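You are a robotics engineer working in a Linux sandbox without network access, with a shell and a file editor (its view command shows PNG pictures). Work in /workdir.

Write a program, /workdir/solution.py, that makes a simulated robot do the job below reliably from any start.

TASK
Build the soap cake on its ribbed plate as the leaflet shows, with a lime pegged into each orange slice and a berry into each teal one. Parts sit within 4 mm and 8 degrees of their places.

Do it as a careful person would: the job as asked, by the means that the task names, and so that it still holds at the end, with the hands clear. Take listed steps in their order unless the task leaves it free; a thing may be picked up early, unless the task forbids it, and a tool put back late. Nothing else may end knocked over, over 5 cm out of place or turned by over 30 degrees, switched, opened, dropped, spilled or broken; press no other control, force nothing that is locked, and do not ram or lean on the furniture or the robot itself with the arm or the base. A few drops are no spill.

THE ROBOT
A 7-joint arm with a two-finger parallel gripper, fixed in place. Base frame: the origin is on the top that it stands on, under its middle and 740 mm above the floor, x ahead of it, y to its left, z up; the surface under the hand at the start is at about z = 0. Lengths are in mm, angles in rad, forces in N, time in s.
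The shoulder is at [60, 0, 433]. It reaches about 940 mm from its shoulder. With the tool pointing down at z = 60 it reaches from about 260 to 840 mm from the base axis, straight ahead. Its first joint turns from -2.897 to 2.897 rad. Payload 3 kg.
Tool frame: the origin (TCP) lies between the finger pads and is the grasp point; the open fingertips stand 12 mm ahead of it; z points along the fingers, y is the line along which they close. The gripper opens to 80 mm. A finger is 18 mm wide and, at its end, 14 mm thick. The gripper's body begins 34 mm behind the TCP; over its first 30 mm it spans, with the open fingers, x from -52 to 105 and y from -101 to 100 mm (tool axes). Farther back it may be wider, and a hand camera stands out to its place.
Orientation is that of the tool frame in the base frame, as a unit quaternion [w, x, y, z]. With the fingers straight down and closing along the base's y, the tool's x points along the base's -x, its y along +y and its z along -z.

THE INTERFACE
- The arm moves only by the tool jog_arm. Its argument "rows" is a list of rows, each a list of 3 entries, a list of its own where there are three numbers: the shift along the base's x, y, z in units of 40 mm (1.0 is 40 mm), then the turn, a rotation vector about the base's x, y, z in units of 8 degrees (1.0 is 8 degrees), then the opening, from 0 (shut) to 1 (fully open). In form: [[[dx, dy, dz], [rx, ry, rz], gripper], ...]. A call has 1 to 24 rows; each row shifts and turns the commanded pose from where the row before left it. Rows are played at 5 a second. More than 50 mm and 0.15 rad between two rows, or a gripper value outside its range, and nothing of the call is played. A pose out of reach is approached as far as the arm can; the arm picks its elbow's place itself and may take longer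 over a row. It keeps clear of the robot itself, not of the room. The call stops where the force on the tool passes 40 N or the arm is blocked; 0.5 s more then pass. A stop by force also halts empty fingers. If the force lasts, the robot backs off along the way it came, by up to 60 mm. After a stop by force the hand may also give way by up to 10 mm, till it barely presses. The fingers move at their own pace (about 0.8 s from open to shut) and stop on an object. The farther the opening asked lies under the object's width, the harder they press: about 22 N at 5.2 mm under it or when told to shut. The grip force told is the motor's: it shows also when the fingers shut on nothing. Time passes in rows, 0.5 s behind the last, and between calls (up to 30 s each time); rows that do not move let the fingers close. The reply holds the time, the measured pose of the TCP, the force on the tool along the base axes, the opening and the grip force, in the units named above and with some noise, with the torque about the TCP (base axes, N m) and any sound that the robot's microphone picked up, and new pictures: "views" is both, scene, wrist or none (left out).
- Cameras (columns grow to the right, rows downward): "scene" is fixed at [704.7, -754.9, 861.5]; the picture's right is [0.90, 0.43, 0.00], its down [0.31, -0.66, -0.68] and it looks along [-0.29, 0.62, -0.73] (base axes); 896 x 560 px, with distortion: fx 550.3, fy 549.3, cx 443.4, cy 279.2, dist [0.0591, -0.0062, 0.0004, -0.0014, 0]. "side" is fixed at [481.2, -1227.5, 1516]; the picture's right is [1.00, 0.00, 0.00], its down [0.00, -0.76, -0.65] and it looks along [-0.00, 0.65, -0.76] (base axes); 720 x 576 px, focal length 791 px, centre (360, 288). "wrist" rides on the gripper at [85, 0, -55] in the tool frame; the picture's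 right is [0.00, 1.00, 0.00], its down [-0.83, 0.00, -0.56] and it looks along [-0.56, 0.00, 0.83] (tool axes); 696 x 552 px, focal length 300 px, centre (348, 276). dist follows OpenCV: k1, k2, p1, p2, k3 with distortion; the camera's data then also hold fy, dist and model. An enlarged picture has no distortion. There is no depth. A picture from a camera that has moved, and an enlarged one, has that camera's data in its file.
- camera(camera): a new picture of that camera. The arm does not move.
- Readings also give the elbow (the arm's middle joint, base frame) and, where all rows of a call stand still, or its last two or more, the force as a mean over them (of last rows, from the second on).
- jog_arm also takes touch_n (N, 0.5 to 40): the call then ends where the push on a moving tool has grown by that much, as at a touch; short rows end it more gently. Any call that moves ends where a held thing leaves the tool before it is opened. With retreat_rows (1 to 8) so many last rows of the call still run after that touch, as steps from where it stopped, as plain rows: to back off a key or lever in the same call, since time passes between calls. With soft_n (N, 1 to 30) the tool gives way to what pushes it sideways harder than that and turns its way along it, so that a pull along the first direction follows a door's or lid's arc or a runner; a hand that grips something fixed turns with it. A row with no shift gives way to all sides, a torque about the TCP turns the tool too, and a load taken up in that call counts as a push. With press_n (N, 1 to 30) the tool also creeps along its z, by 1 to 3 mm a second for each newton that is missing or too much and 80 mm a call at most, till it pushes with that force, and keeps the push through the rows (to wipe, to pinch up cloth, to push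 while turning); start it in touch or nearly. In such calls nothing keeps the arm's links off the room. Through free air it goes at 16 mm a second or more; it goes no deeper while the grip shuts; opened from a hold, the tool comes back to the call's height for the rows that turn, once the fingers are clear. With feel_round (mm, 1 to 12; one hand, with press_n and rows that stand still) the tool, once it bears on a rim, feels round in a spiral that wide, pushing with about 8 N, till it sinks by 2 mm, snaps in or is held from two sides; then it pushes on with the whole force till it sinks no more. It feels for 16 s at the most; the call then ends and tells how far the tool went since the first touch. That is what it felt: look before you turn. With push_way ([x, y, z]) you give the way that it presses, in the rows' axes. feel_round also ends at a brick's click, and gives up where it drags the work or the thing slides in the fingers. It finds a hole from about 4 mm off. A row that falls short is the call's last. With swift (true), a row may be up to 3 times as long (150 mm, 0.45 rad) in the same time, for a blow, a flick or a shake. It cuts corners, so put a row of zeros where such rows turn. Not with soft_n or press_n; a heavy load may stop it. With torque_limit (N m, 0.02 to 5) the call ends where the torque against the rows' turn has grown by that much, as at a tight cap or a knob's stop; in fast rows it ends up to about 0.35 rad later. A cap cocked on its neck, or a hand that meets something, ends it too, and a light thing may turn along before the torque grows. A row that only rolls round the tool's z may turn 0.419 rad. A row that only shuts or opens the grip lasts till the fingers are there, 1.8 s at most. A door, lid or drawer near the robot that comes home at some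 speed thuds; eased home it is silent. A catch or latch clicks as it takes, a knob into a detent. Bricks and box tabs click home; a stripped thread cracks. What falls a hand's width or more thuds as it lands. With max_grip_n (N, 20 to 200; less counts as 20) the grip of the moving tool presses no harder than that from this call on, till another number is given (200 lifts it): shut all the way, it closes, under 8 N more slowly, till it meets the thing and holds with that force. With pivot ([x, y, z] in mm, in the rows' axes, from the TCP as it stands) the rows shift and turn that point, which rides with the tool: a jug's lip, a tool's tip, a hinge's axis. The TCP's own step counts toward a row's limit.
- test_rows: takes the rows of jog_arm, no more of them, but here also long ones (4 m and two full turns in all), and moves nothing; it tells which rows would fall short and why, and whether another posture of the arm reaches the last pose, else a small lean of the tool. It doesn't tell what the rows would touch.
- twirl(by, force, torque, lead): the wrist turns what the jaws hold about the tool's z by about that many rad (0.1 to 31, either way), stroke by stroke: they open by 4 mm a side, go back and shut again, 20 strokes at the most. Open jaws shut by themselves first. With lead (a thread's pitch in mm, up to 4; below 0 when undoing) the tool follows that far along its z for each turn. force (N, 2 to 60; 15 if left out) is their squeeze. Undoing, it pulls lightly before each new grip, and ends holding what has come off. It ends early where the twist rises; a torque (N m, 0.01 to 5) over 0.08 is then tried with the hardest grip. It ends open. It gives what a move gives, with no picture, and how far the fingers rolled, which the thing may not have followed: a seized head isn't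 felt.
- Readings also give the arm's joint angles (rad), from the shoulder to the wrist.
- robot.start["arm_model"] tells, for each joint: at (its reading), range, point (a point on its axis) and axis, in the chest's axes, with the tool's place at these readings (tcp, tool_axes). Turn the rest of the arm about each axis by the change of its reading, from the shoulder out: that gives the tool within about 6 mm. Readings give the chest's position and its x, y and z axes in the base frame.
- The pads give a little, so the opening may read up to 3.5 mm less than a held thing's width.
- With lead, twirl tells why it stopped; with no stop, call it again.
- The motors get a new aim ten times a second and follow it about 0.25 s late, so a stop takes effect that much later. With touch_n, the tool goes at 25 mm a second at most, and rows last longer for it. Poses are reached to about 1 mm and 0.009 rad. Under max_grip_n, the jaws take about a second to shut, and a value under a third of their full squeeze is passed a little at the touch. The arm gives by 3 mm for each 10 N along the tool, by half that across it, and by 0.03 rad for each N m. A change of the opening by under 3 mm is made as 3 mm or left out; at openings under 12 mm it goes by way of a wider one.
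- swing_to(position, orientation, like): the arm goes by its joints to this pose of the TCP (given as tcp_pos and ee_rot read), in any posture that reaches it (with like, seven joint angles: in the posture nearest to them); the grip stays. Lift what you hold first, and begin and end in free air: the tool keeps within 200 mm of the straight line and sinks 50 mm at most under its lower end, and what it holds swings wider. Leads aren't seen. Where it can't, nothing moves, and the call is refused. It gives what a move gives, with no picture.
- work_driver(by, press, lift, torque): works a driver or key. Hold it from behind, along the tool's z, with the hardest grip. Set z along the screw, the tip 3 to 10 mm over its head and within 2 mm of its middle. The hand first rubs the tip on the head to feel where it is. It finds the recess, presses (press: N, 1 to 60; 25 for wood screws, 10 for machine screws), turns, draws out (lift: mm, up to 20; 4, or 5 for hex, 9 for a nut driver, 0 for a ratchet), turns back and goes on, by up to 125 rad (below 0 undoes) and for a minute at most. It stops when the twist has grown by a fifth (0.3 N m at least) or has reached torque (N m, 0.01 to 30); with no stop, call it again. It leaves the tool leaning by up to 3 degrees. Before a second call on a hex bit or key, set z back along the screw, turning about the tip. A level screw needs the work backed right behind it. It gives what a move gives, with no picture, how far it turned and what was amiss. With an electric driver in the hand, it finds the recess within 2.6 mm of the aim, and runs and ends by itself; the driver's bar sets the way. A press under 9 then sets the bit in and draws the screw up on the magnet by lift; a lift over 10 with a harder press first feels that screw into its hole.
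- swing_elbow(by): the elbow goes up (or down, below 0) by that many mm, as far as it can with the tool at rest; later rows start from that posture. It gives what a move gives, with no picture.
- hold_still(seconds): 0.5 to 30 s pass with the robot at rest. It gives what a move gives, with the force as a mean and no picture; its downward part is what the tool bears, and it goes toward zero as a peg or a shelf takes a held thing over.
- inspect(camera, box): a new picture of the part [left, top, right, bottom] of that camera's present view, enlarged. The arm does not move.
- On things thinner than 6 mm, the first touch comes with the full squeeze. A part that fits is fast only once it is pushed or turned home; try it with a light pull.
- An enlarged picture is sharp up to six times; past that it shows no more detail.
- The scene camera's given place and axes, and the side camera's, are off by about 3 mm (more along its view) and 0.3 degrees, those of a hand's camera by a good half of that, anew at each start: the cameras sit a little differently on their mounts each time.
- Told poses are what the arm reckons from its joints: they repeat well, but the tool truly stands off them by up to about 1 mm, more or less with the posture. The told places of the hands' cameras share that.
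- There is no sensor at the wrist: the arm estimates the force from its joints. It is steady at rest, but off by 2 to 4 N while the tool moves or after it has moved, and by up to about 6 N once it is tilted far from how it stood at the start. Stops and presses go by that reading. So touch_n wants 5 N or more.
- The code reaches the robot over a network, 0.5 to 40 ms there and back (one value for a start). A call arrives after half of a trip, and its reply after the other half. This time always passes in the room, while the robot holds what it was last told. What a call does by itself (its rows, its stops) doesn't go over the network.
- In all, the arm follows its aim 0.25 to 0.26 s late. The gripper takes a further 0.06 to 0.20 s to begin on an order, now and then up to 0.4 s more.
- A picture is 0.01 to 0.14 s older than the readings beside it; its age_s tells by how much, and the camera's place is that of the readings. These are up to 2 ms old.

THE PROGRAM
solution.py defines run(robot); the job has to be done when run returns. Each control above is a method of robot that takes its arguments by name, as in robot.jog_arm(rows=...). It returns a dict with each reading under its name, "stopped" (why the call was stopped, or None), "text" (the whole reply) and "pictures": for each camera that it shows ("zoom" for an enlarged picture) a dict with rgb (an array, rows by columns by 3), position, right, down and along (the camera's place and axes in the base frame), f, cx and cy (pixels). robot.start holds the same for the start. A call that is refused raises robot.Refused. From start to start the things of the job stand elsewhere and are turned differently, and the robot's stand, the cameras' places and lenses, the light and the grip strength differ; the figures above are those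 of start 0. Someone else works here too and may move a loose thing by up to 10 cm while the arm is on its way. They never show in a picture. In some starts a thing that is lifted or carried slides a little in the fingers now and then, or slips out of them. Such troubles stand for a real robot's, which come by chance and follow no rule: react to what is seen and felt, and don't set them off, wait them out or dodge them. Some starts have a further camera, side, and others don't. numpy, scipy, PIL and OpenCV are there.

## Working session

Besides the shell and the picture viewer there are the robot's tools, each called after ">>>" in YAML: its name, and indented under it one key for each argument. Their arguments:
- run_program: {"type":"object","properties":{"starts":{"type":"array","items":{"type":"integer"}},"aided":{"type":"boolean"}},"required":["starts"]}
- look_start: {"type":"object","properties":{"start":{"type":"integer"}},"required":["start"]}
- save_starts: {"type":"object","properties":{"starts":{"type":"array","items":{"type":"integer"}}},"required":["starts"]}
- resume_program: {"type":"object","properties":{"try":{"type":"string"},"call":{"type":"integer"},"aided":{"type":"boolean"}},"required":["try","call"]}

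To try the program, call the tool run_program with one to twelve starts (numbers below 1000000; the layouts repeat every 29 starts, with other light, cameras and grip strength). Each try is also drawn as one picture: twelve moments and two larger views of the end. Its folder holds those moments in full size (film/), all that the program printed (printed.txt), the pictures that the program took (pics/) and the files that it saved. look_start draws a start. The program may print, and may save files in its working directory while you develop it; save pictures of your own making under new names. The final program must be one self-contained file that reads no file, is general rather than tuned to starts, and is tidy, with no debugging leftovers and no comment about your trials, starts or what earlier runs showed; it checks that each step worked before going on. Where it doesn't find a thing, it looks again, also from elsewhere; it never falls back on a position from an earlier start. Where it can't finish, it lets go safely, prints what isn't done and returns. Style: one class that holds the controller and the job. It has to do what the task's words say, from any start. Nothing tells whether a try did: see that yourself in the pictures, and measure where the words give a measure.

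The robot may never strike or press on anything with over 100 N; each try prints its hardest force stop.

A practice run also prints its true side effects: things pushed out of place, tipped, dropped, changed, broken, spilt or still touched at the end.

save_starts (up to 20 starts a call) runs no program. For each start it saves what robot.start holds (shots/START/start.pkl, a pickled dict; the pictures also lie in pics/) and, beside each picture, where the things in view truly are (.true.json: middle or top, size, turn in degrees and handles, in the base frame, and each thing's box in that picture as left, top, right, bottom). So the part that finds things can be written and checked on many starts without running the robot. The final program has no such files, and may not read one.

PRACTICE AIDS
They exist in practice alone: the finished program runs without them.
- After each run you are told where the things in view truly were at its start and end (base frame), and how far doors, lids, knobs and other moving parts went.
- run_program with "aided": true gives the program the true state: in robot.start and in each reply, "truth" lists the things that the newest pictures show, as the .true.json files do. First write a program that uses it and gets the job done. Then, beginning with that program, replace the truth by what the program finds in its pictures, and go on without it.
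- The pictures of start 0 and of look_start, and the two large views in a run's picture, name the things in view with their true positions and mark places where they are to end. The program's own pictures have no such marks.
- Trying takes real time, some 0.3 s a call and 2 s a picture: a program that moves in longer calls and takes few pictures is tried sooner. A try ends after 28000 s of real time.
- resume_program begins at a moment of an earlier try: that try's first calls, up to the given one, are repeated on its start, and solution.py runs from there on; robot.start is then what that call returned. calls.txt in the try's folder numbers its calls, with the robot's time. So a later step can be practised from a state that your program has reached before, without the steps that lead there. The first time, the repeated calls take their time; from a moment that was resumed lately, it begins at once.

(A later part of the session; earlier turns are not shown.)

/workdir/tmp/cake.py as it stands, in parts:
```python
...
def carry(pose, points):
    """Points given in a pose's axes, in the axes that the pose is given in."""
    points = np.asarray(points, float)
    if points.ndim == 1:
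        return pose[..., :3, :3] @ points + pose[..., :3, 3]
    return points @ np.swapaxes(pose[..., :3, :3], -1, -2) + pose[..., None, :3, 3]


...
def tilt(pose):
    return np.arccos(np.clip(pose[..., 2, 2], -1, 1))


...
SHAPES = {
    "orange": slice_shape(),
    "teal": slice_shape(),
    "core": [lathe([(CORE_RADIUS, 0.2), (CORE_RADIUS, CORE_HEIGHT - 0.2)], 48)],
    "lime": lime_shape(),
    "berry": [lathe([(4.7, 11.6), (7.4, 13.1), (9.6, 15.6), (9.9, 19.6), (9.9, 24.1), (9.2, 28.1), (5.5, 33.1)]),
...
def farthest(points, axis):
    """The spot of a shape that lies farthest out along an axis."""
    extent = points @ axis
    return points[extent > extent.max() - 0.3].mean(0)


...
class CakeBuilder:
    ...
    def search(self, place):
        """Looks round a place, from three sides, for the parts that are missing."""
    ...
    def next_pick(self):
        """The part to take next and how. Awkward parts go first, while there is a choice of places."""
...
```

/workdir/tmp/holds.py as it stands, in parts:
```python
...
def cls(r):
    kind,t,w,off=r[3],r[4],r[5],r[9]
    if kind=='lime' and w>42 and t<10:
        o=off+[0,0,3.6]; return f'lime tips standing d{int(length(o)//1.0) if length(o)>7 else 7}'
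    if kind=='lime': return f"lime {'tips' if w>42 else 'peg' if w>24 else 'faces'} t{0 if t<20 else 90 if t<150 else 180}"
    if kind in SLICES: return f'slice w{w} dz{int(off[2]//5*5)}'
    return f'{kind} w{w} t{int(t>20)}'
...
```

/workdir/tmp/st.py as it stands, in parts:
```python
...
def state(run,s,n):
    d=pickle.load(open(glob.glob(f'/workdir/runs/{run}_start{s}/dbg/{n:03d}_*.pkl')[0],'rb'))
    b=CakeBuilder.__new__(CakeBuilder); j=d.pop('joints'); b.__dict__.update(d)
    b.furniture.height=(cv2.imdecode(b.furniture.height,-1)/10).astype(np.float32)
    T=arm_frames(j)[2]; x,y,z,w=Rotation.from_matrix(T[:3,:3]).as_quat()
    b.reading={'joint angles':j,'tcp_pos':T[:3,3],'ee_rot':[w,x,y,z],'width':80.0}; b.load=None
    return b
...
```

```bash
cd /workdir/tmp; cat >> holds.py <<'EOF'
print()
for r in rows:
    if cls(r)=='lime tips t90' and r[10]!='ok' or cls(r).startswith('lime tips standing'): print(*r)
print(collections.Counter((r[0]) for r in rows if cls(r)=='lime tips t90'))
EOF
python holds.py 023,024,025,026,027,028,029,031,032,044,045,047,050 | awk 'f{print} /^$/{f=1}'
```

```text
023 1 563 lime 0 45 6.5 41 11 [ 1.1 -1.8  7.5] ok 44.3
023 12 617 lime 95 46 6.1 15 0 [-1.8 -3.7  6.7] slipped 45.8
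023 27 719 lime 0 46 1.9 0 -0 [0.4 0.  6.1] ok 45.9
023 28 549 lime 0 46 2.1 0 -0 [ 0.4 -0.2  5.7] ok 46.0
023 28 688 lime 0 46 4.6 33 -0 [0.1 0.1 7.2] ok 45.8
023 8 566 lime 0 46 5.8 15 0 [ 1.9 -1.1  5.2] ok 46.1
024 1 250 lime 0 45 6.5 41 11 [ 1.1 -1.8  8.1] ok 44.3
024 12 222 lime 0 45 12.7 25 0 [ 9.2 -3.1  7. ] slipped 44.9
024 16 102 lime 0 46 4.5 23 -0 [-3.4  0.4  3. ] ok 45.8
024 30 201 lime 0 45 7.2 41 11 [ 1.3 -2.3  8. ] ok 44.2
024 41 240 lime 0 45 12.8 25 0 [ 9.  -3.4  7.2] slipped 45.1
024 45 92 lime 0 46 4.5 23 -0 [-3.4  1.2  3.2] ok 46.0
024 70 230 lime 0 45 12.7 25 0 [ 8.9 -2.5  6.8] slipped 44.9
025 103 629 lime 0 46 4.9 23 -0 [-1.2  0.4  7.5] ok 45.8
025 88 639 lime 0 45 6.5 41 11 [ 1.  -2.5  7.9] slipped 44.3
025 99 818 lime 0 45 13.6 25 0 [ 9.3 -2.7  7.4] slipped 43.9
026 134 752 lime 0 46 5.1 35 -0 [ 1.6 -2.2  5.5] ok 46.0
029 146 625 lime 0 46 5.2 42 -0 [4.4 0.6 7.4] ok 46.0
029 147 883 lime 0 45 13.0 43 -0 [ 6.7 -2.8  5.5] missed 0.0
029 157 753 lime 0 46 5.6 45 -0 [ 1.7 -0.4  9.4] ok 46.1
029 161 628 lime 0 46 4.9 23 -0 [ 0.3 -0.2  7.5] ok 45.9
029 172 636 lime 93 46 6.7 8 -0 [2.1 2.9 6.9] slipped 45.9
029 172 881 lime 0 46 2.1 0 0 [-0.4 -0.1  7. ] ok 45.9
029 173 794 lime 0 46 6.8 15 -0 [-0.2  0.6  7.8] ok 46.0
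031 175 602 lime 0 46 5.2 42 -0 [4.5 0.4 6.9] ok 46.1
031 186 904 lime 0 46 6.4 22 0 [ 9.2 -2.7  3.9] ok 45.8
031 190 640 lime 0 46 4.9 23 -0 [-1.6  0.1  7.6] slid 45.9
031 192 802 lime 0 46 5.0 35 -0 [ 1.3 -2.4  7.8] ok 46.0
044 205 777 lime 92 46 6.3 17 -0 [-0.2  6.8  6.8] slipped 45.9
044 205 1070 lime 0 46 9.1 40 0 [ 9.8 -5.1  0.7] ok 45.9
044 211 759 lime 92 46 7.0 9 -0 [-3.   2.9  6.7] slipped 45.8
044 214 669 lime 96 46 12.0 4 -4 [-0.7  2.2  9.9] slipped 46.0
044 214 800 lime 98 46 7.7 8 0 [ 1.  -1.1  8.2] missed 0.0
044 214 850 lime 91 46 6.7 11 0 [ 2.7 -3.1  7. ] slipped 46.0
044 215 936 lime 0 46 6.4 25 0 [ 6.  -1.4  3.8] ok 45.8
045 221 543 lime 95 46 1.9 3 0 [-6.8  3.7  6.1] slipped 45.8
045 221 667 lime 92 46 6.2 12 -0 [-0.4 -3.8  6.8] slipped 45.8
045 221 709 lime 93 46 6.3 10 -0 [ 3.  -3.3  7.2] missed 0.6
045 226 758 lime 94 46 6.2 12 0 [-2.8 -2.8  7. ] slipped 45.7
047 231 780 lime 0 46 4.0 23 -0 [-2.6  0.7  8.9] ok 46.0
047 233 581 lime 0 46 6.9 28 0 [5.5 0.2 4.4] ok 45.9
047 234 880 lime 0 46 9.1 40 0 [ 9.4 -5.4  0.8] missed 0.0
047 240 644 lime 97 46 7.3 7 0 [ 0.  -3.3  7.4] slipped 45.6
047 240 700 lime 99 46 7.7 9 1 [ 0.1 -1.7  8. ] slid 45.6
047 240 761 lime 98 46 7.7 8 -0 [-1.5 -0.2  8.4] slipped 45.6
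050 244 788 lime 0 46 6.2 25 0 [ 5.5 -1.3  3.7] ok 46.0
050 248 607 lime 0 46 4.9 23 -0 [-1.8  0.4  7.3] ok 46.0
050 250 799 lime 0 46 4.9 35 -0 [ 1.7 -1.8  7.3] missed 0.0
Counter({'044': 13, '023': 11, '026': 11, '029': 11, '045': 11, '031': 8, '050': 8, '047': 7, '025': 3})
```

```bash
cd /workdir; for a in "044 205 777" "044 211 759" "044 214 669" "044 214 800" "044 214 850" "045 221 667" "045 221 709" "045 226 758" "047 240 644" "047 240 761"; do set -- $a; echo "== $a"; awk -v t=$3 '$1>=t && /PICK/{n++} n==1{print} n==2{exit}' runs/$1_start$2/log.txt | grep -v -E "hole|inspect|INSPECT|reach_for|Setback" | sed 's/  */ /g' | cut -c1-175; done
```

```text
== 044 205 777
 777 PICK lime [631.2 236.2 17.2] t92 h-99 cost 6.3 w46/72 [631. 243. 24.] lean 17 cam -17 sl -0 -> [425. 127. 52.] t5 l70 1s #97 call 514
 800 descend to 0.0 short 0.4 err [ 0. -0.2] 0.4deg F [ 0.2 -0.3 0. ] 
 802 closed 45.9 22.3
 802 stopped jog_arm stopped in row 1: the held thing left the tool; the commanded pose is now the measured one [-0.5, 1.5, 6.1]
 810 SEARCH [630. 243. 101.] {'lime': 1}
 843 rec lime [634.5 233. 17. ] t92 h-143 sup 0.99 n3 #99
== 044 211 759
 759 PICK lime [ 436. -178.9 16.3] t92 h16 cost 7.0 w46/56 [ 433. -176. 23.] lean 9 cam -9 sl -0 -> [423. 127. 52.] t5 l78 4s #104 call 523
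 781 descend to 0.0 short -0.4 err [ 0.4 -0. ] 0.2deg F [-1. 1. 0.2] 
 782 closed 45.8 21.1
 787 fit check_load lime #106 d [-0.2 0.2 0.2] r [-0.3 -0.5 -0.2] sup 0.97
 792 stopped swing_to the held thing left the tool; the commanded pose is now the measured one [-3.2, -2.3, 2.2]
 800 SEARCH [421. 107. 126.] {'lime': 1}
 842 rec lime [420.7 54.9 71.7] t100 h-90 sup 0.94 n3 #107
== 044 214 669
 669 PICK lime [515.7 -94.2 16.1] t96 h55 cost 12.0 w46/52 [515. -92. 26.] lean 4 cam -1 sl -4 way [-5. 0.] -> [507. 126. 53.] t15 l80 1s #90 call 465
 685 descend to 0.0 short 0.3 err [ 0.3 -0.1] 0.3deg F [-0.6 0.7 1.5] 
 687 closed 46.0 22.1
 688 stopped jog_arm stopped in row 5: the held thing left the tool; the commanded pose is now the measured one [-0.2, 0.6, 1.3]
 695 SEARCH [511. -93. 81.] {'lime': 1}
 731 rec lime [514.4 -83.9 15.8] t100 h57 sup 1.02 n3 #92
== 044 214 800
 800 PICK lime [573. 283.1 15.8] t98 h163 cost 7.7 w46/72 [574. 282. 24.] lean 8 cam -8 sl 0 -> [507. 126. 53.] t10 l80 1s #98 call 540
 816 descend to 0.0 short -0.7 err [-0.1 0.4] 0.6deg F [-0.5 1.5 1.1] 
 820 closed 0.0 27.3
 824 SEARCH [561. 294. 18.] {'lime': 1}
 850 rec lime [597.3 228.1 17. ] t91 h-157 sup 0.96 n3 #100
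== 044 214 850
 850 PICK lime [597.3 228.1 17. ] t91 h-157 cost 6.7 w46/56 [600. 225. 24.] lean 11 cam -11 sl 0 -> [507. 126. 53.] t5 l75 1s #101 call 574
 865 descend to 0.0 short 0.3 err [-0.1 0.1] 0.3deg F [-1.4 -1.3 1.8] 
 867 closed 46.0 21.1
 867 stopped jog_arm stopped in row 1: the held thing left the tool; the commanded pose is now the measured one [-0.2, -0.3, 1.6]
 877 SEARCH [599. 225. 102.] {'lime': 1}
 907 rec lime [605.3 244. 15.7] t99 h58 sup 1.02 n3 #103
== 045 221 667
 667 PICK lime [627.4 241.8 17.2] t92 h31 cost 6.2 w46/72 [627. 238. 24.] lean 12 cam -12 sl -0 -> [508. 128. 53.] t5 l75 1s #103 call 525
 680 descend to 0.0 short 0.4 err [ 0. -0.5] 0.5deg F [1.4 1.2 0.1] 
 682 closed 45.8 23.5
 682 stopped jog_arm stopped in row 1: the held thing left the tool; the commanded pose is now the measured one [0.5, 1.1, 2.0]
 683 stopped jog_arm stopped in row 1: the held thing left the tool; the commanded pose is now the measured one [0.5, 2.3, -2.7]
 689 SEARCH [627. 236. 40.] {'lime': 1}
 709 rec lime [621. 246.3 16.8] t93 h74 sup 1.01 n3 #105
== 045 221 709
 709 PICK lime [621. 246.3 16.8] t93 h74 cost 6.3 w46/72 [624. 243. 24.] lean 10 cam -10 sl -0 -> [508. 128. 53.] t5 l78 1s #106 call 563
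 723 descend to 0.0 short 0.6 err [0.3 0.8] 0.4deg F [0.2 0.8 0.3] 
 726 closed 0.6 0.1
 730 SEARCH [610. 258. 17.] {'lime': 1}
 761 rec lime [532.5 255.6 16.1] t95 h108 sup 0.92 n3 #108
== 045 226 758
 758 PICK lime [ 360.8 -273.2 17. ] t94 h4 cost 6.2 w46/72 [ 358. -276. 24.] lean 12 cam -12 sl 0 -> [543. 162. 53.] t5 l78 1s #106 call 583
 772 descend to 0.0 short 0.5 err [-0.1 -0.8] 0.3deg F [-0.3 -1.9 1.8] 
 773 closed 45.7 23.5
 773 stopped jog_arm stopped in row 1: the held thing left the tool; the commanded pose is now the measured one [-1.7, -2.1, 0.6]
 780 fit check_load lime #108 d [ 1.8 -0.9 2.3] r [15.3 6.2 -3.8] sup 0.13
 790 fit check_load lime #109 d [ 6.2 0.5 -2.2] r [-0.3 15.8 -1.8] sup 0.33
 797 fit check_load lime #110 d [-0. 0. -0.] r [-0.1 -0.5 -0.4] sup 0.33
 801 stopped jog_arm stopped in row 3: the held thing left the tool; the commanded pose is now the measured one [-3.4, 0.0, -0.3]
 802 descend [ 358. -282. 25.] lean 61 cam 61 sl -3 to 0.7 short 6.3 err [-0.1 -0.3] 0.4deg F [-3.4 0. -0.3] STOP
 808 SEARCH [ 358. -282. 36.] {'lime': 1}
 837 rec lime [ 375.7 -196.5 16.4] t93 h76 sup 1.04 n3 #111
== 047 240 644
 644 PICK lime [570. 285.3 15.6] t97 h61 cost 7.3 w46/60 [570. 282. 23.] lean 7 cam -7 sl 0 -> [423. 128. 53.] t10 l80 1s #103 call 520
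 659 descend to 0.0 short 0.4 err [ 0.8 -0.3] 0.4deg F [ 0.1 -0.5 0.8] 
 660 closed 45.6 24.9
 661 stopped jog_arm stopped in row 4: the held thing left the tool; the commanded pose is now the measured one [-0.2, -2.3, 1.1]
 667 SEARCH [570. 282. 72.] {'lime': 1}
 700 rec lime [568.9 296.7 16. ] t99 h122 sup 1.04 n3 #105
== 047 240 761
 761 PICK lime [671.5 175.2 15.6] t98 h15 cost 7.7 w46/72 [670. 175. 24.] lean 8 cam -8 sl -0 -> [423. 128. 53.] t10 l80 1s #112 call 607
 778 descend to 0.0 short -0.2 err [-0.1 1. ] 0.5deg F [-0.3 -1.9 1.6] 
 779 closed 45.6 24.8
 783 fit check_load lime #114 d [-0.4 -0.1 0.1] r [-0.1 3.9 -0.1] sup 0.97
 791 fit check_load lime #115 d [ 0.8 -0.6 -0.5] r [-1.3 1.9 -9.6] sup 0.80
 797 stopped swing_to the held thing left the tool; the commanded pose is now the measured one [0.2, -0.3, 1.6]
 805 SEARCH [664. 177. 108.] {'lime': 1}
 838 rec lime [614.5 167.8 15.4] t97 h176 sup 0.97 n3 #116
```

```bash
cd /workdir/tmp; cat > holds2.py <<'EOF'
"""planned holds of tip and peg pinches, with outcomes"""
import sys,re,glob,types,pickle,numpy as np,cv2
run=sys.argv[1]
ds=sorted(glob.glob(f'/workdir/runs/{run}_start*'))
cake=types.ModuleType('cake'); exec(open(ds[0]+'/cake_used.py').read(),cake.__dict__); sys.modules['cake']=cake
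from st import *
body=SHAPES['lime'][0]
tipsl=np.array([farthest(body,-Y),farthest(body,Y)])
for d in ds:
    s=d.split('start')[1]
    L=open(d+'/log.txt').read().split('\n')
    for i,l in enumerate(L):
        m=re.search(r'PICK lime \[(.*?)\] t(\d+) h(\S+) cost (\S+).*? w(4[3-7])/.*#(\d+)',l)
        if not m: continue
        out,closed,short='ok',None,None
        for k in L[i+1:]:
            if 'PICK' in k: break
            if 'closed' in k and closed is None: closed=float(k.split()[2])
            if 'short' in k and short is None: short=k.split('short')[1].split()[0]
            for w in ('missed','slipped','slid'):
                if w in k and out in('ok','slid'): out=w
        if closed is None: continue
        b=state(run,s,int(m[6])); part,p=b.next_pick()
        print(run,s,l.split()[0],'t'+m[2],m[4],f'{p.cost:.1f}',carry(p.hold,tipsl)[:,::2].ravel().round(1),'axis',p.hold[1,:3].round(2),'normal',p.hold[:3,0].round(2)[::2],'dl',int(180-np.degrees(tilt(p.delivery.tool))),'short',short,out,flush=True)
EOF
(python holds2.py 044; python holds2.py 047) > h1.txt 2>&1 &
(python holds2.py 045; python holds2.py 050) > h2.txt 2>&1; wait; cat h1.txt h2.txt | sed 's/  */ /g'
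```

```text
Traceback (most recent call last):
 File "/workdir/tmp/holds2.py", line 23, in <module>
 b=state(run,s,int(m[6])); part,p=b.next_pick()
 File "/workdir/tmp/st.py", line 8, in state
 d=pickle.load(open(glob.glob(f'/workdir/runs/{run}_start{s}/dbg/{n:03d}_*.pkl')[0],'rb'))
 ~~~~~~~~~~~~~~~~~~~~~~~~~~~~~~~~~~~~~~~~~~~~~~~~~~~~~~~~~~~~^^^
IndexError: list index out of range
Traceback (most recent call last):
 File "/workdir/tmp/holds2.py", line 23, in <module>
 b=state(run,s,int(m[6])); part,p=b.next_pick()
 File "/workdir/tmp/st.py", line 8, in state
 d=pickle.load(open(glob.glob(f'/workdir/runs/{run}_start{s}/dbg/{n:03d}_*.pkl')[0],'rb'))
 ~~~~~~~~~~~~~~~~~~~~~~~~~~~~~~~~~~~~~~~~~~~~~~~~~~~~~~~~~~~~^^^
IndexError: list index out of range
Traceback (most recent call last):
 File "/workdir/tmp/holds2.py", line 23, in <module>
 b=state(run,s,int(m[6])); part,p=b.next_pick()
 File "/workdir/tmp/st.py", line 8, in state
 d=pickle.load(open(glob.glob(f'/workdir/runs/{run}_start{s}/dbg/{n:03d}_*.pkl')[0],'rb'))
 ~~~~~~~~~~~~~~~~~~~~~~~~~~~~~~~~~~~~~~~~~~~~~~~~~~~~~~~~~~~~^^^
IndexError: list index out of range
Traceback (most recent call last):
 File "/workdir/tmp/holds2.py", line 23, in <module>
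 b=state(run,s,int(m[6])); part,p=b.next_pick()
 File "/workdir/tmp/st.py", line 8, in state
 d=pickle.load(open(glob.glob(f'/workdir/runs/{run}_start{s}/dbg/{n:03d}_*.pkl')[0],'rb'))
 ~~~~~~~~~~~~~~~~~~~~~~~~~~~~~~~~~~~~~~~~~~~~~~~~~~~~~~~~~~~~^^^
IndexError: list index out of range
```

```bash
cd /workdir; ls runs/050_start241/dbg | wc -l; ls runs/050_start250/dbg | wc -l; ls runs/044_start205/dbg | wc -l;  ls runs/050_start241/dbg | tail -3; cd tmp; grep -n "^run\|^def run" ../runs/050_start241/cake_used.py; sed -i 's/^from st import \*/from st import *\nrun=sys.argv[1]/' holds2.py; (python holds2.py 044; python holds2.py 047) > h1.txt 2>&1 &
(python holds2.py 045; python holds2.py 050) > h2.txt 2>&1; wait; cat h1.txt h2.txt | sed 's/  */ /g'
```

```text
171
139
193
169_inspect.pkl
170_inspect.pkl
171_inspect.pkl
1868:def run(robot):
044 205 777 t92 6.3 6.3 [-6.4 9.4 -6.4 9.4] axis [ 0. -1. 0.] normal [0.26 0.97] dl 70 short 0.4 slipped
044 205 843 t92 6.3 6.3 [-4.4 9.5 -5. 6.4] axis [-0.07 -1. 0. ] normal [0.17 0.98] dl 75 short -0.2 ok
044 205 1070 t0 9.1 9.1 [6.4 9.4 6.4 9.4] axis [0. 1. 0.] normal [-0.77 -0.64] dl 29 short -0.1 ok
044 207 664 t91 6.0 6.0 [-4.4 9.5 -5.1 6.4] axis [-0.07 -1. 0. ] normal [0.22 0.97] dl 72 short -0.5 ok
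044 209 810 t95 7.0 7.0 [-4.7 9.6 -4.7 6.4] axis [-0.07 -1. 0. ] normal [-0. 1.] dl 80 short -0.0 ok
044 211 759 t92 7.0 7.0 [-4.9 6.4 -4.5 9.5] axis [ 0.07 -1. 0. ] normal [0.13 0.99] dl 77 short -0.4 slipped
044 211 921 t100 8.9 8.9 [-2.3 9.6 -2.1 6.4] axis [-0.07 -1. 0. ] normal [-0.09 0.99] dl 80 short 0.1 ok
044 214 669 t96 12.0 12.0 [-0. 9.4 0. 9.4] axis [-0. -1. 0.] normal [-0.09 1. ] dl 80 short 0.3 slipped
044 214 800 t98 7.7 7.7 [-2.2 6.4 -2.2 9.6] axis [ 0.07 -1. 0. ] normal [-0. 1.] dl 80 short -0.7 missed
044 214 850 t91 6.7 6.7 [-5. 6.4 -4.4 9.5] axis [ 0.07 -1. 0. ] normal [0.17 0.98] dl 75 short 0.3 slipped
044 214 907 t99 7.6 7.6 [-2.2 6.4 -2.2 9.6] axis [ 0.07 -1. 0. ] normal [-0. 1.] dl 80 short -0.1 ok
044 215 762 t94 6.4 6.4 [-4.9 6.4 -4.5 9.5] axis [ 0.07 -1. 0. ] normal [0.13 0.99] dl 77 short -0.0 ok
044 215 936 t0 6.4 6.4 [-4.1 8.4 -1.2 7.1] axis [ 0.07 -1. -0. ] normal [ 0.9 -0.42] dl 19 short -0.7 ok
044 216 147 t99 3.2 3.2 [-0.5 4.5 -0.1 7.6] axis [-0.07 1. -0. ] normal [0.13 0.99] dl 1 short 0.0 ok
044 216 705 t99 7.8 7.8 [-2.2 9.6 -2.2 6.4] axis [-0.07 -1. 0. ] normal [-0. 1.] dl 80 short -0.4 ok
047 230 603 t93 6.5 6.5 [-4.6 9.6 -4.8 6.4] axis [-0.07 -1. 0. ] normal [0.09 0.99] dl 80 short -0.5 ok
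047 231 780 t0 4.0 4.0 [-6.4 9.4 -6.4 9.4] axis [ 0. -1. 0.] normal [0.92 0.38] dl 22 short 0.2 ok
047 233 581 t0 6.9 6.9 [-2.5 8. -2.5 8. ] axis [ 0. -1. -0.] normal [ 0.89 -0.46] dl 22 short -0.2 ok
047 234 667 t92 6.5 6.5 [-4.9 6.4 -4.5 9.5] axis [ 0.07 -1. 0. ] normal [0.13 0.99] dl 77 short 0.1 ok
047 234 880 t0 9.1 9.1 [6.4 9.4 6.4 9.4] axis [ 0. -1. 0.] normal [0.77 0.64] dl 30 short -0.6 missed
047 238 818 t97 8.3 8.3 [-2.2 6.4 -2.2 9.6] axis [ 0.07 -1. 0. ] normal [-0. 1.] dl 79 short 0.1 ok
047 240 581 t168 6.4 6.4 [-4.1 10. -6.2 0.7] axis [-0.07 -0.98 -0.2 ] normal [-0.85 0.52] dl 53 short -0.1 slid
047 240 644 t97 7.3 7.3 [-4.7 9.6 -4.7 6.4] axis [-0.07 -1. 0. ] normal [-0. 1.] dl 79 short 0.4 slipped
047 240 700 t99 7.7 7.7 [-2.2 6.4 -2.2 9.6] axis [ 0.07 -1. 0. ] normal [-0. 1.] dl 79 short 0.5 slid
047 240 761 t98 7.7 7.7 [-2.2 6.4 -2.2 9.6] axis [ 0.07 -1. 0. ] normal [-0. 1.] dl 79 short -0.2 slipped
047 240 887 t93 6.5 6.5 [-4.6 9.6 -4.8 6.4] axis [-0.07 -1. 0. ] normal [0.09 0.99] dl 80 short -0.6 ok
045 220 611 t96 7.2 7.2 [-4.7 9.6 -4.7 6.4] axis [-0.07 -1. 0. ] normal [-0. 1.] dl 79 short -0.3 ok
045 221 543 t95 1.9 1.9 [-5.1 7.6 -5.5 4.5] axis [0.07 1. 0. ] normal [0.13 0.99] dl 3 short -0.5 slipped
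045 221 667 t92 6.2 6.2 [-4.4 9.5 -5. 6.4] axis [-0.07 -1. 0. ] normal [0.17 0.98] dl 74 short 0.4 slipped
045 221 709 t93 6.3 6.3 [-4.5 9.5 -4.9 6.4] axis [-0.07 -1. 0. ] normal [0.13 0.99] dl 77 short 0.6 missed
045 221 818 t99 7.7 7.7 [-2.2 9.6 -2.2 6.4] axis [-0.07 -1. 0. ] normal [-0. 1.] dl 79 short -0.2 ok
045 224 553 t92 8.0 8.0 [1.9 9.5 2.6 6.4] axis [0.07 1. 0. ] normal [-0.22 0.97] dl 67 short -0.0 ok
045 224 707 t99 8.3 8.3 [-4.8 9.6 -4.6 6.4] axis [-0.07 -1. 0. ] normal [-0.09 0.99] dl 80 short -0.1 ok
045 225 764 t93 6.4 6.4 [-4.6 9.6 -4.8 6.4] axis [-0.07 -1. 0. ] normal [0.09 0.99] dl 80 short 0.1 ok
045 225 832 t94 6.4 6.4 [-4.9 6.4 -4.5 9.5] axis [ 0.07 -1. 0. ] normal [0.13 0.99] dl 77 short 0.2 ok
045 226 758 t94 6.2 6.2 [-4.5 9.5 -4.9 6.4] axis [-0.07 -1. 0. ] normal [0.13 0.99] dl 77 short 0.5 slipped
045 226 837 t93 7.2 7.2 [-4.5 9.5 -4.9 6.4] axis [-0.07 -1. 0. ] normal [0.13 0.99] dl 77 short 0.4 ok
050 243 548 t92 6.7 6.7 [-1.9 9.5 -2.6 6.4] axis [-0.07 -1. 0. ] normal [0.22 0.97] dl 72 short 0.7 ok
050 244 644 t94 7.0 7.0 [-2.5 6.4 -1.9 9.5] axis [ 0.07 -1. 0. ] normal [0.17 0.98] dl 74 short -0.9 ok
050 244 788 t0 6.2 6.2 [-4.1 8.4 -1.2 7.1] axis [ 0.07 -1. -0. ] normal [ 0.9 -0.42] dl 20 short -0.2 ok
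050 245 175 t100 3.2 3.2 [-0.5 4.5 -0.1 7.6] axis [-0.07 1. -0. ] normal [0.13 0.99] dl 2 short 0.3 ok
050 245 602 t100 7.8 7.8 [-2.2 6.4 -2.2 9.6] axis [ 0.07 -1. 0. ] normal [-0. 1.] dl 79 short 0.6 ok
050 248 607 t0 4.9 4.9 [5. 8. 5. 8.] axis [0. 1. 0.] normal [-0.92 0.38] dl 17 short -0.2 ok
050 249 620 t95 6.9 6.9 [-2.5 6.4 -1.9 9.5] axis [ 0.07 -1. 0. ] normal [0.17 0.98] dl 74 short 0.2 ok
050 250 612 t94 1.9 1.9 [-5.1 7.6 -5.5 4.5] axis [0.07 1. 0. ] normal [0.13 0.99] dl 3 short -0.0 ok
050 250 667 t93 6.8 6.8 [-1.9 9.5 -2.5 6.4] axis [-0.07 -1. 0. ] normal [0.17 0.98] dl 74 short 0.2 ok
050 250 799 t0 4.9 4.9 [-3.2 9.4 -3.2 9.4] axis [0. 1. 0.] normal [-0.82 -0.57] dl 30 short 0.4 missed
050 251 547 t92 6.7 6.7 [-1.9 9.5 -2.5 6.4] axis [-0.07 -1. 0. ] normal [0.17 0.98] dl 74 short -0.6 ok
```

```bash
cd /workdir/tmp; python st.py 050 250#50 250#51 250#52 250#53 250#54; grep -n "def fit_in_hand" -B2 -A32 ../src/2_vision.py; python lg.py 050 250 -a 357 400 | cut -c1-160
```

```text
167-
168-
169:def fit_in_hand(view, kind, pose):
170-    """The pose of a held part: about as it was, unless it fits clearly better slid, swung or rolled."""
171-    axes, pads = upright_axes(view.tool), carry(view.tool, PAD_MIDDLE)
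172-    lever, rolls = pads - middle(kind, pose), kind == "lime"
173-    firm, support = fit([view], kind, pose, trust([1, 0.4, 0.6, 3 if rolls else 1, 2, 1], axes, lever), 3.0)
174-    if kind == "berry":
175-        # Its body hides its peg, and its round outline tells neither depth nor swing.
176-        return firm
177-    slips = [(0, 0, 0), (4, 0, 0), (9, 0, 0), (2, 15, 0), (2, -15, 0)] + [(0, 0, 12), (0, 0, -12)] * rolls
178-    guesses = [shift(pads - Z * drop) @ turn(axes[:3, :2] @ (roll, swing), DEG) @ shift(-pads) @ pose
179-               for drop, swing, roll in slips]
180-    loose = trust([3, 0.6, 5, 6 if rolls else 1, 8, 1], axes, lever)
181-    fits = [fit([view], kind, guess, loose, 4.0) for guess in guesses]
182-    return max(fits + [(firm, support + 0.06)], key=lambda pair: pair[1])[0]
183-
184-
185-def find_hole(view, place, axes=np.eye(4), search=6.0):
186-    """The middle of a dark peg hole near a place on a flat face, or None."""
187-    ticks = np.arange(-search - 6, search + 6, 0.25)
188-    patch = place + lattice(ticks, ticks, [0]) @ axes[:3, :3].T
189-    pixels = project(view, patch)[0]
190-    if not in_picture(view, pixels).all():
191-        return None
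192-    value = sample(view.image, pixels.reshape(len(ticks), -1, 2)).max(-1)
193-    dark = (value < 0.68 * np.median(value)) & ~behind_hand(view, patch).reshape(value.shape)
194-    dark = cv2.morphologyEx(dark.astype(np.uint8), cv2.MORPH_OPEN, np.ones((5, 5)))
195-    for contour in cv2.findContours(dark, cv2.RETR_EXTERNAL, cv2.CHAIN_APPROX_NONE)[0]:
196-        (column, row), radius = cv2.minEnclosingCircle(contour)
197-        if abs(radius / 4 - HOLE_RADIUS) < 0.7 and cv2.contourArea(contour) > 0.6 * np.pi * radius ** 2:
198-            return place + axes[:3, :2] @ (ticks[0] + np.array([row, column]) / 4)
199-    return None
200-
201-
 358 hole confirm #47 [ 0.7 -1. 0. ]
 358 PICK teal [706.9 92. 28.6] t0 h154 cost 4.3 w53/59 [708. 94. 49.] lean 23 cam 23 sl 0 -> [408. 86. 25.] t0 l22 1s #48 call 303
 363 fit reach_for teal #49 d [0.1 0.6 0.1] r [ 0. -0. -0.1] sup 0.77
 371 descend to 0.0 short -0.4 err [-0.1 0.8] 0.5deg F [ 0.1 -0.2 -0.7]
 372 closed 52.6 21.9
 376 fit check_load teal #50 d [ 0.3 0.1 -0.1] r [-0.1 0.2 -0.2] sup 0.76
 382 fit check_load teal #51 d [-2.2 -0.1 -0.2] r [ 0.8 -11.7 1. ] sup 0.70
 382 ### Setback: the teal part slid in the fingers.
 387 fit check_load teal #52 d [ 2.1 -0. 0.2] r [-0.5 11.6 -0.7] sup 0.79
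 387 ### Setback: the teal part slid in the fingers.
 393 fit check_load teal #53 d [-2.2 -0. -0.2] r [ 0.6 -11.7 0.8] sup 0.70
 393 ### Setback: the teal part slid in the fingers.
 398 fit check_load teal #54 d [ 1.2 -0.4 1.8] r [ 1.7 -0.3 0.3] sup 0.81
```

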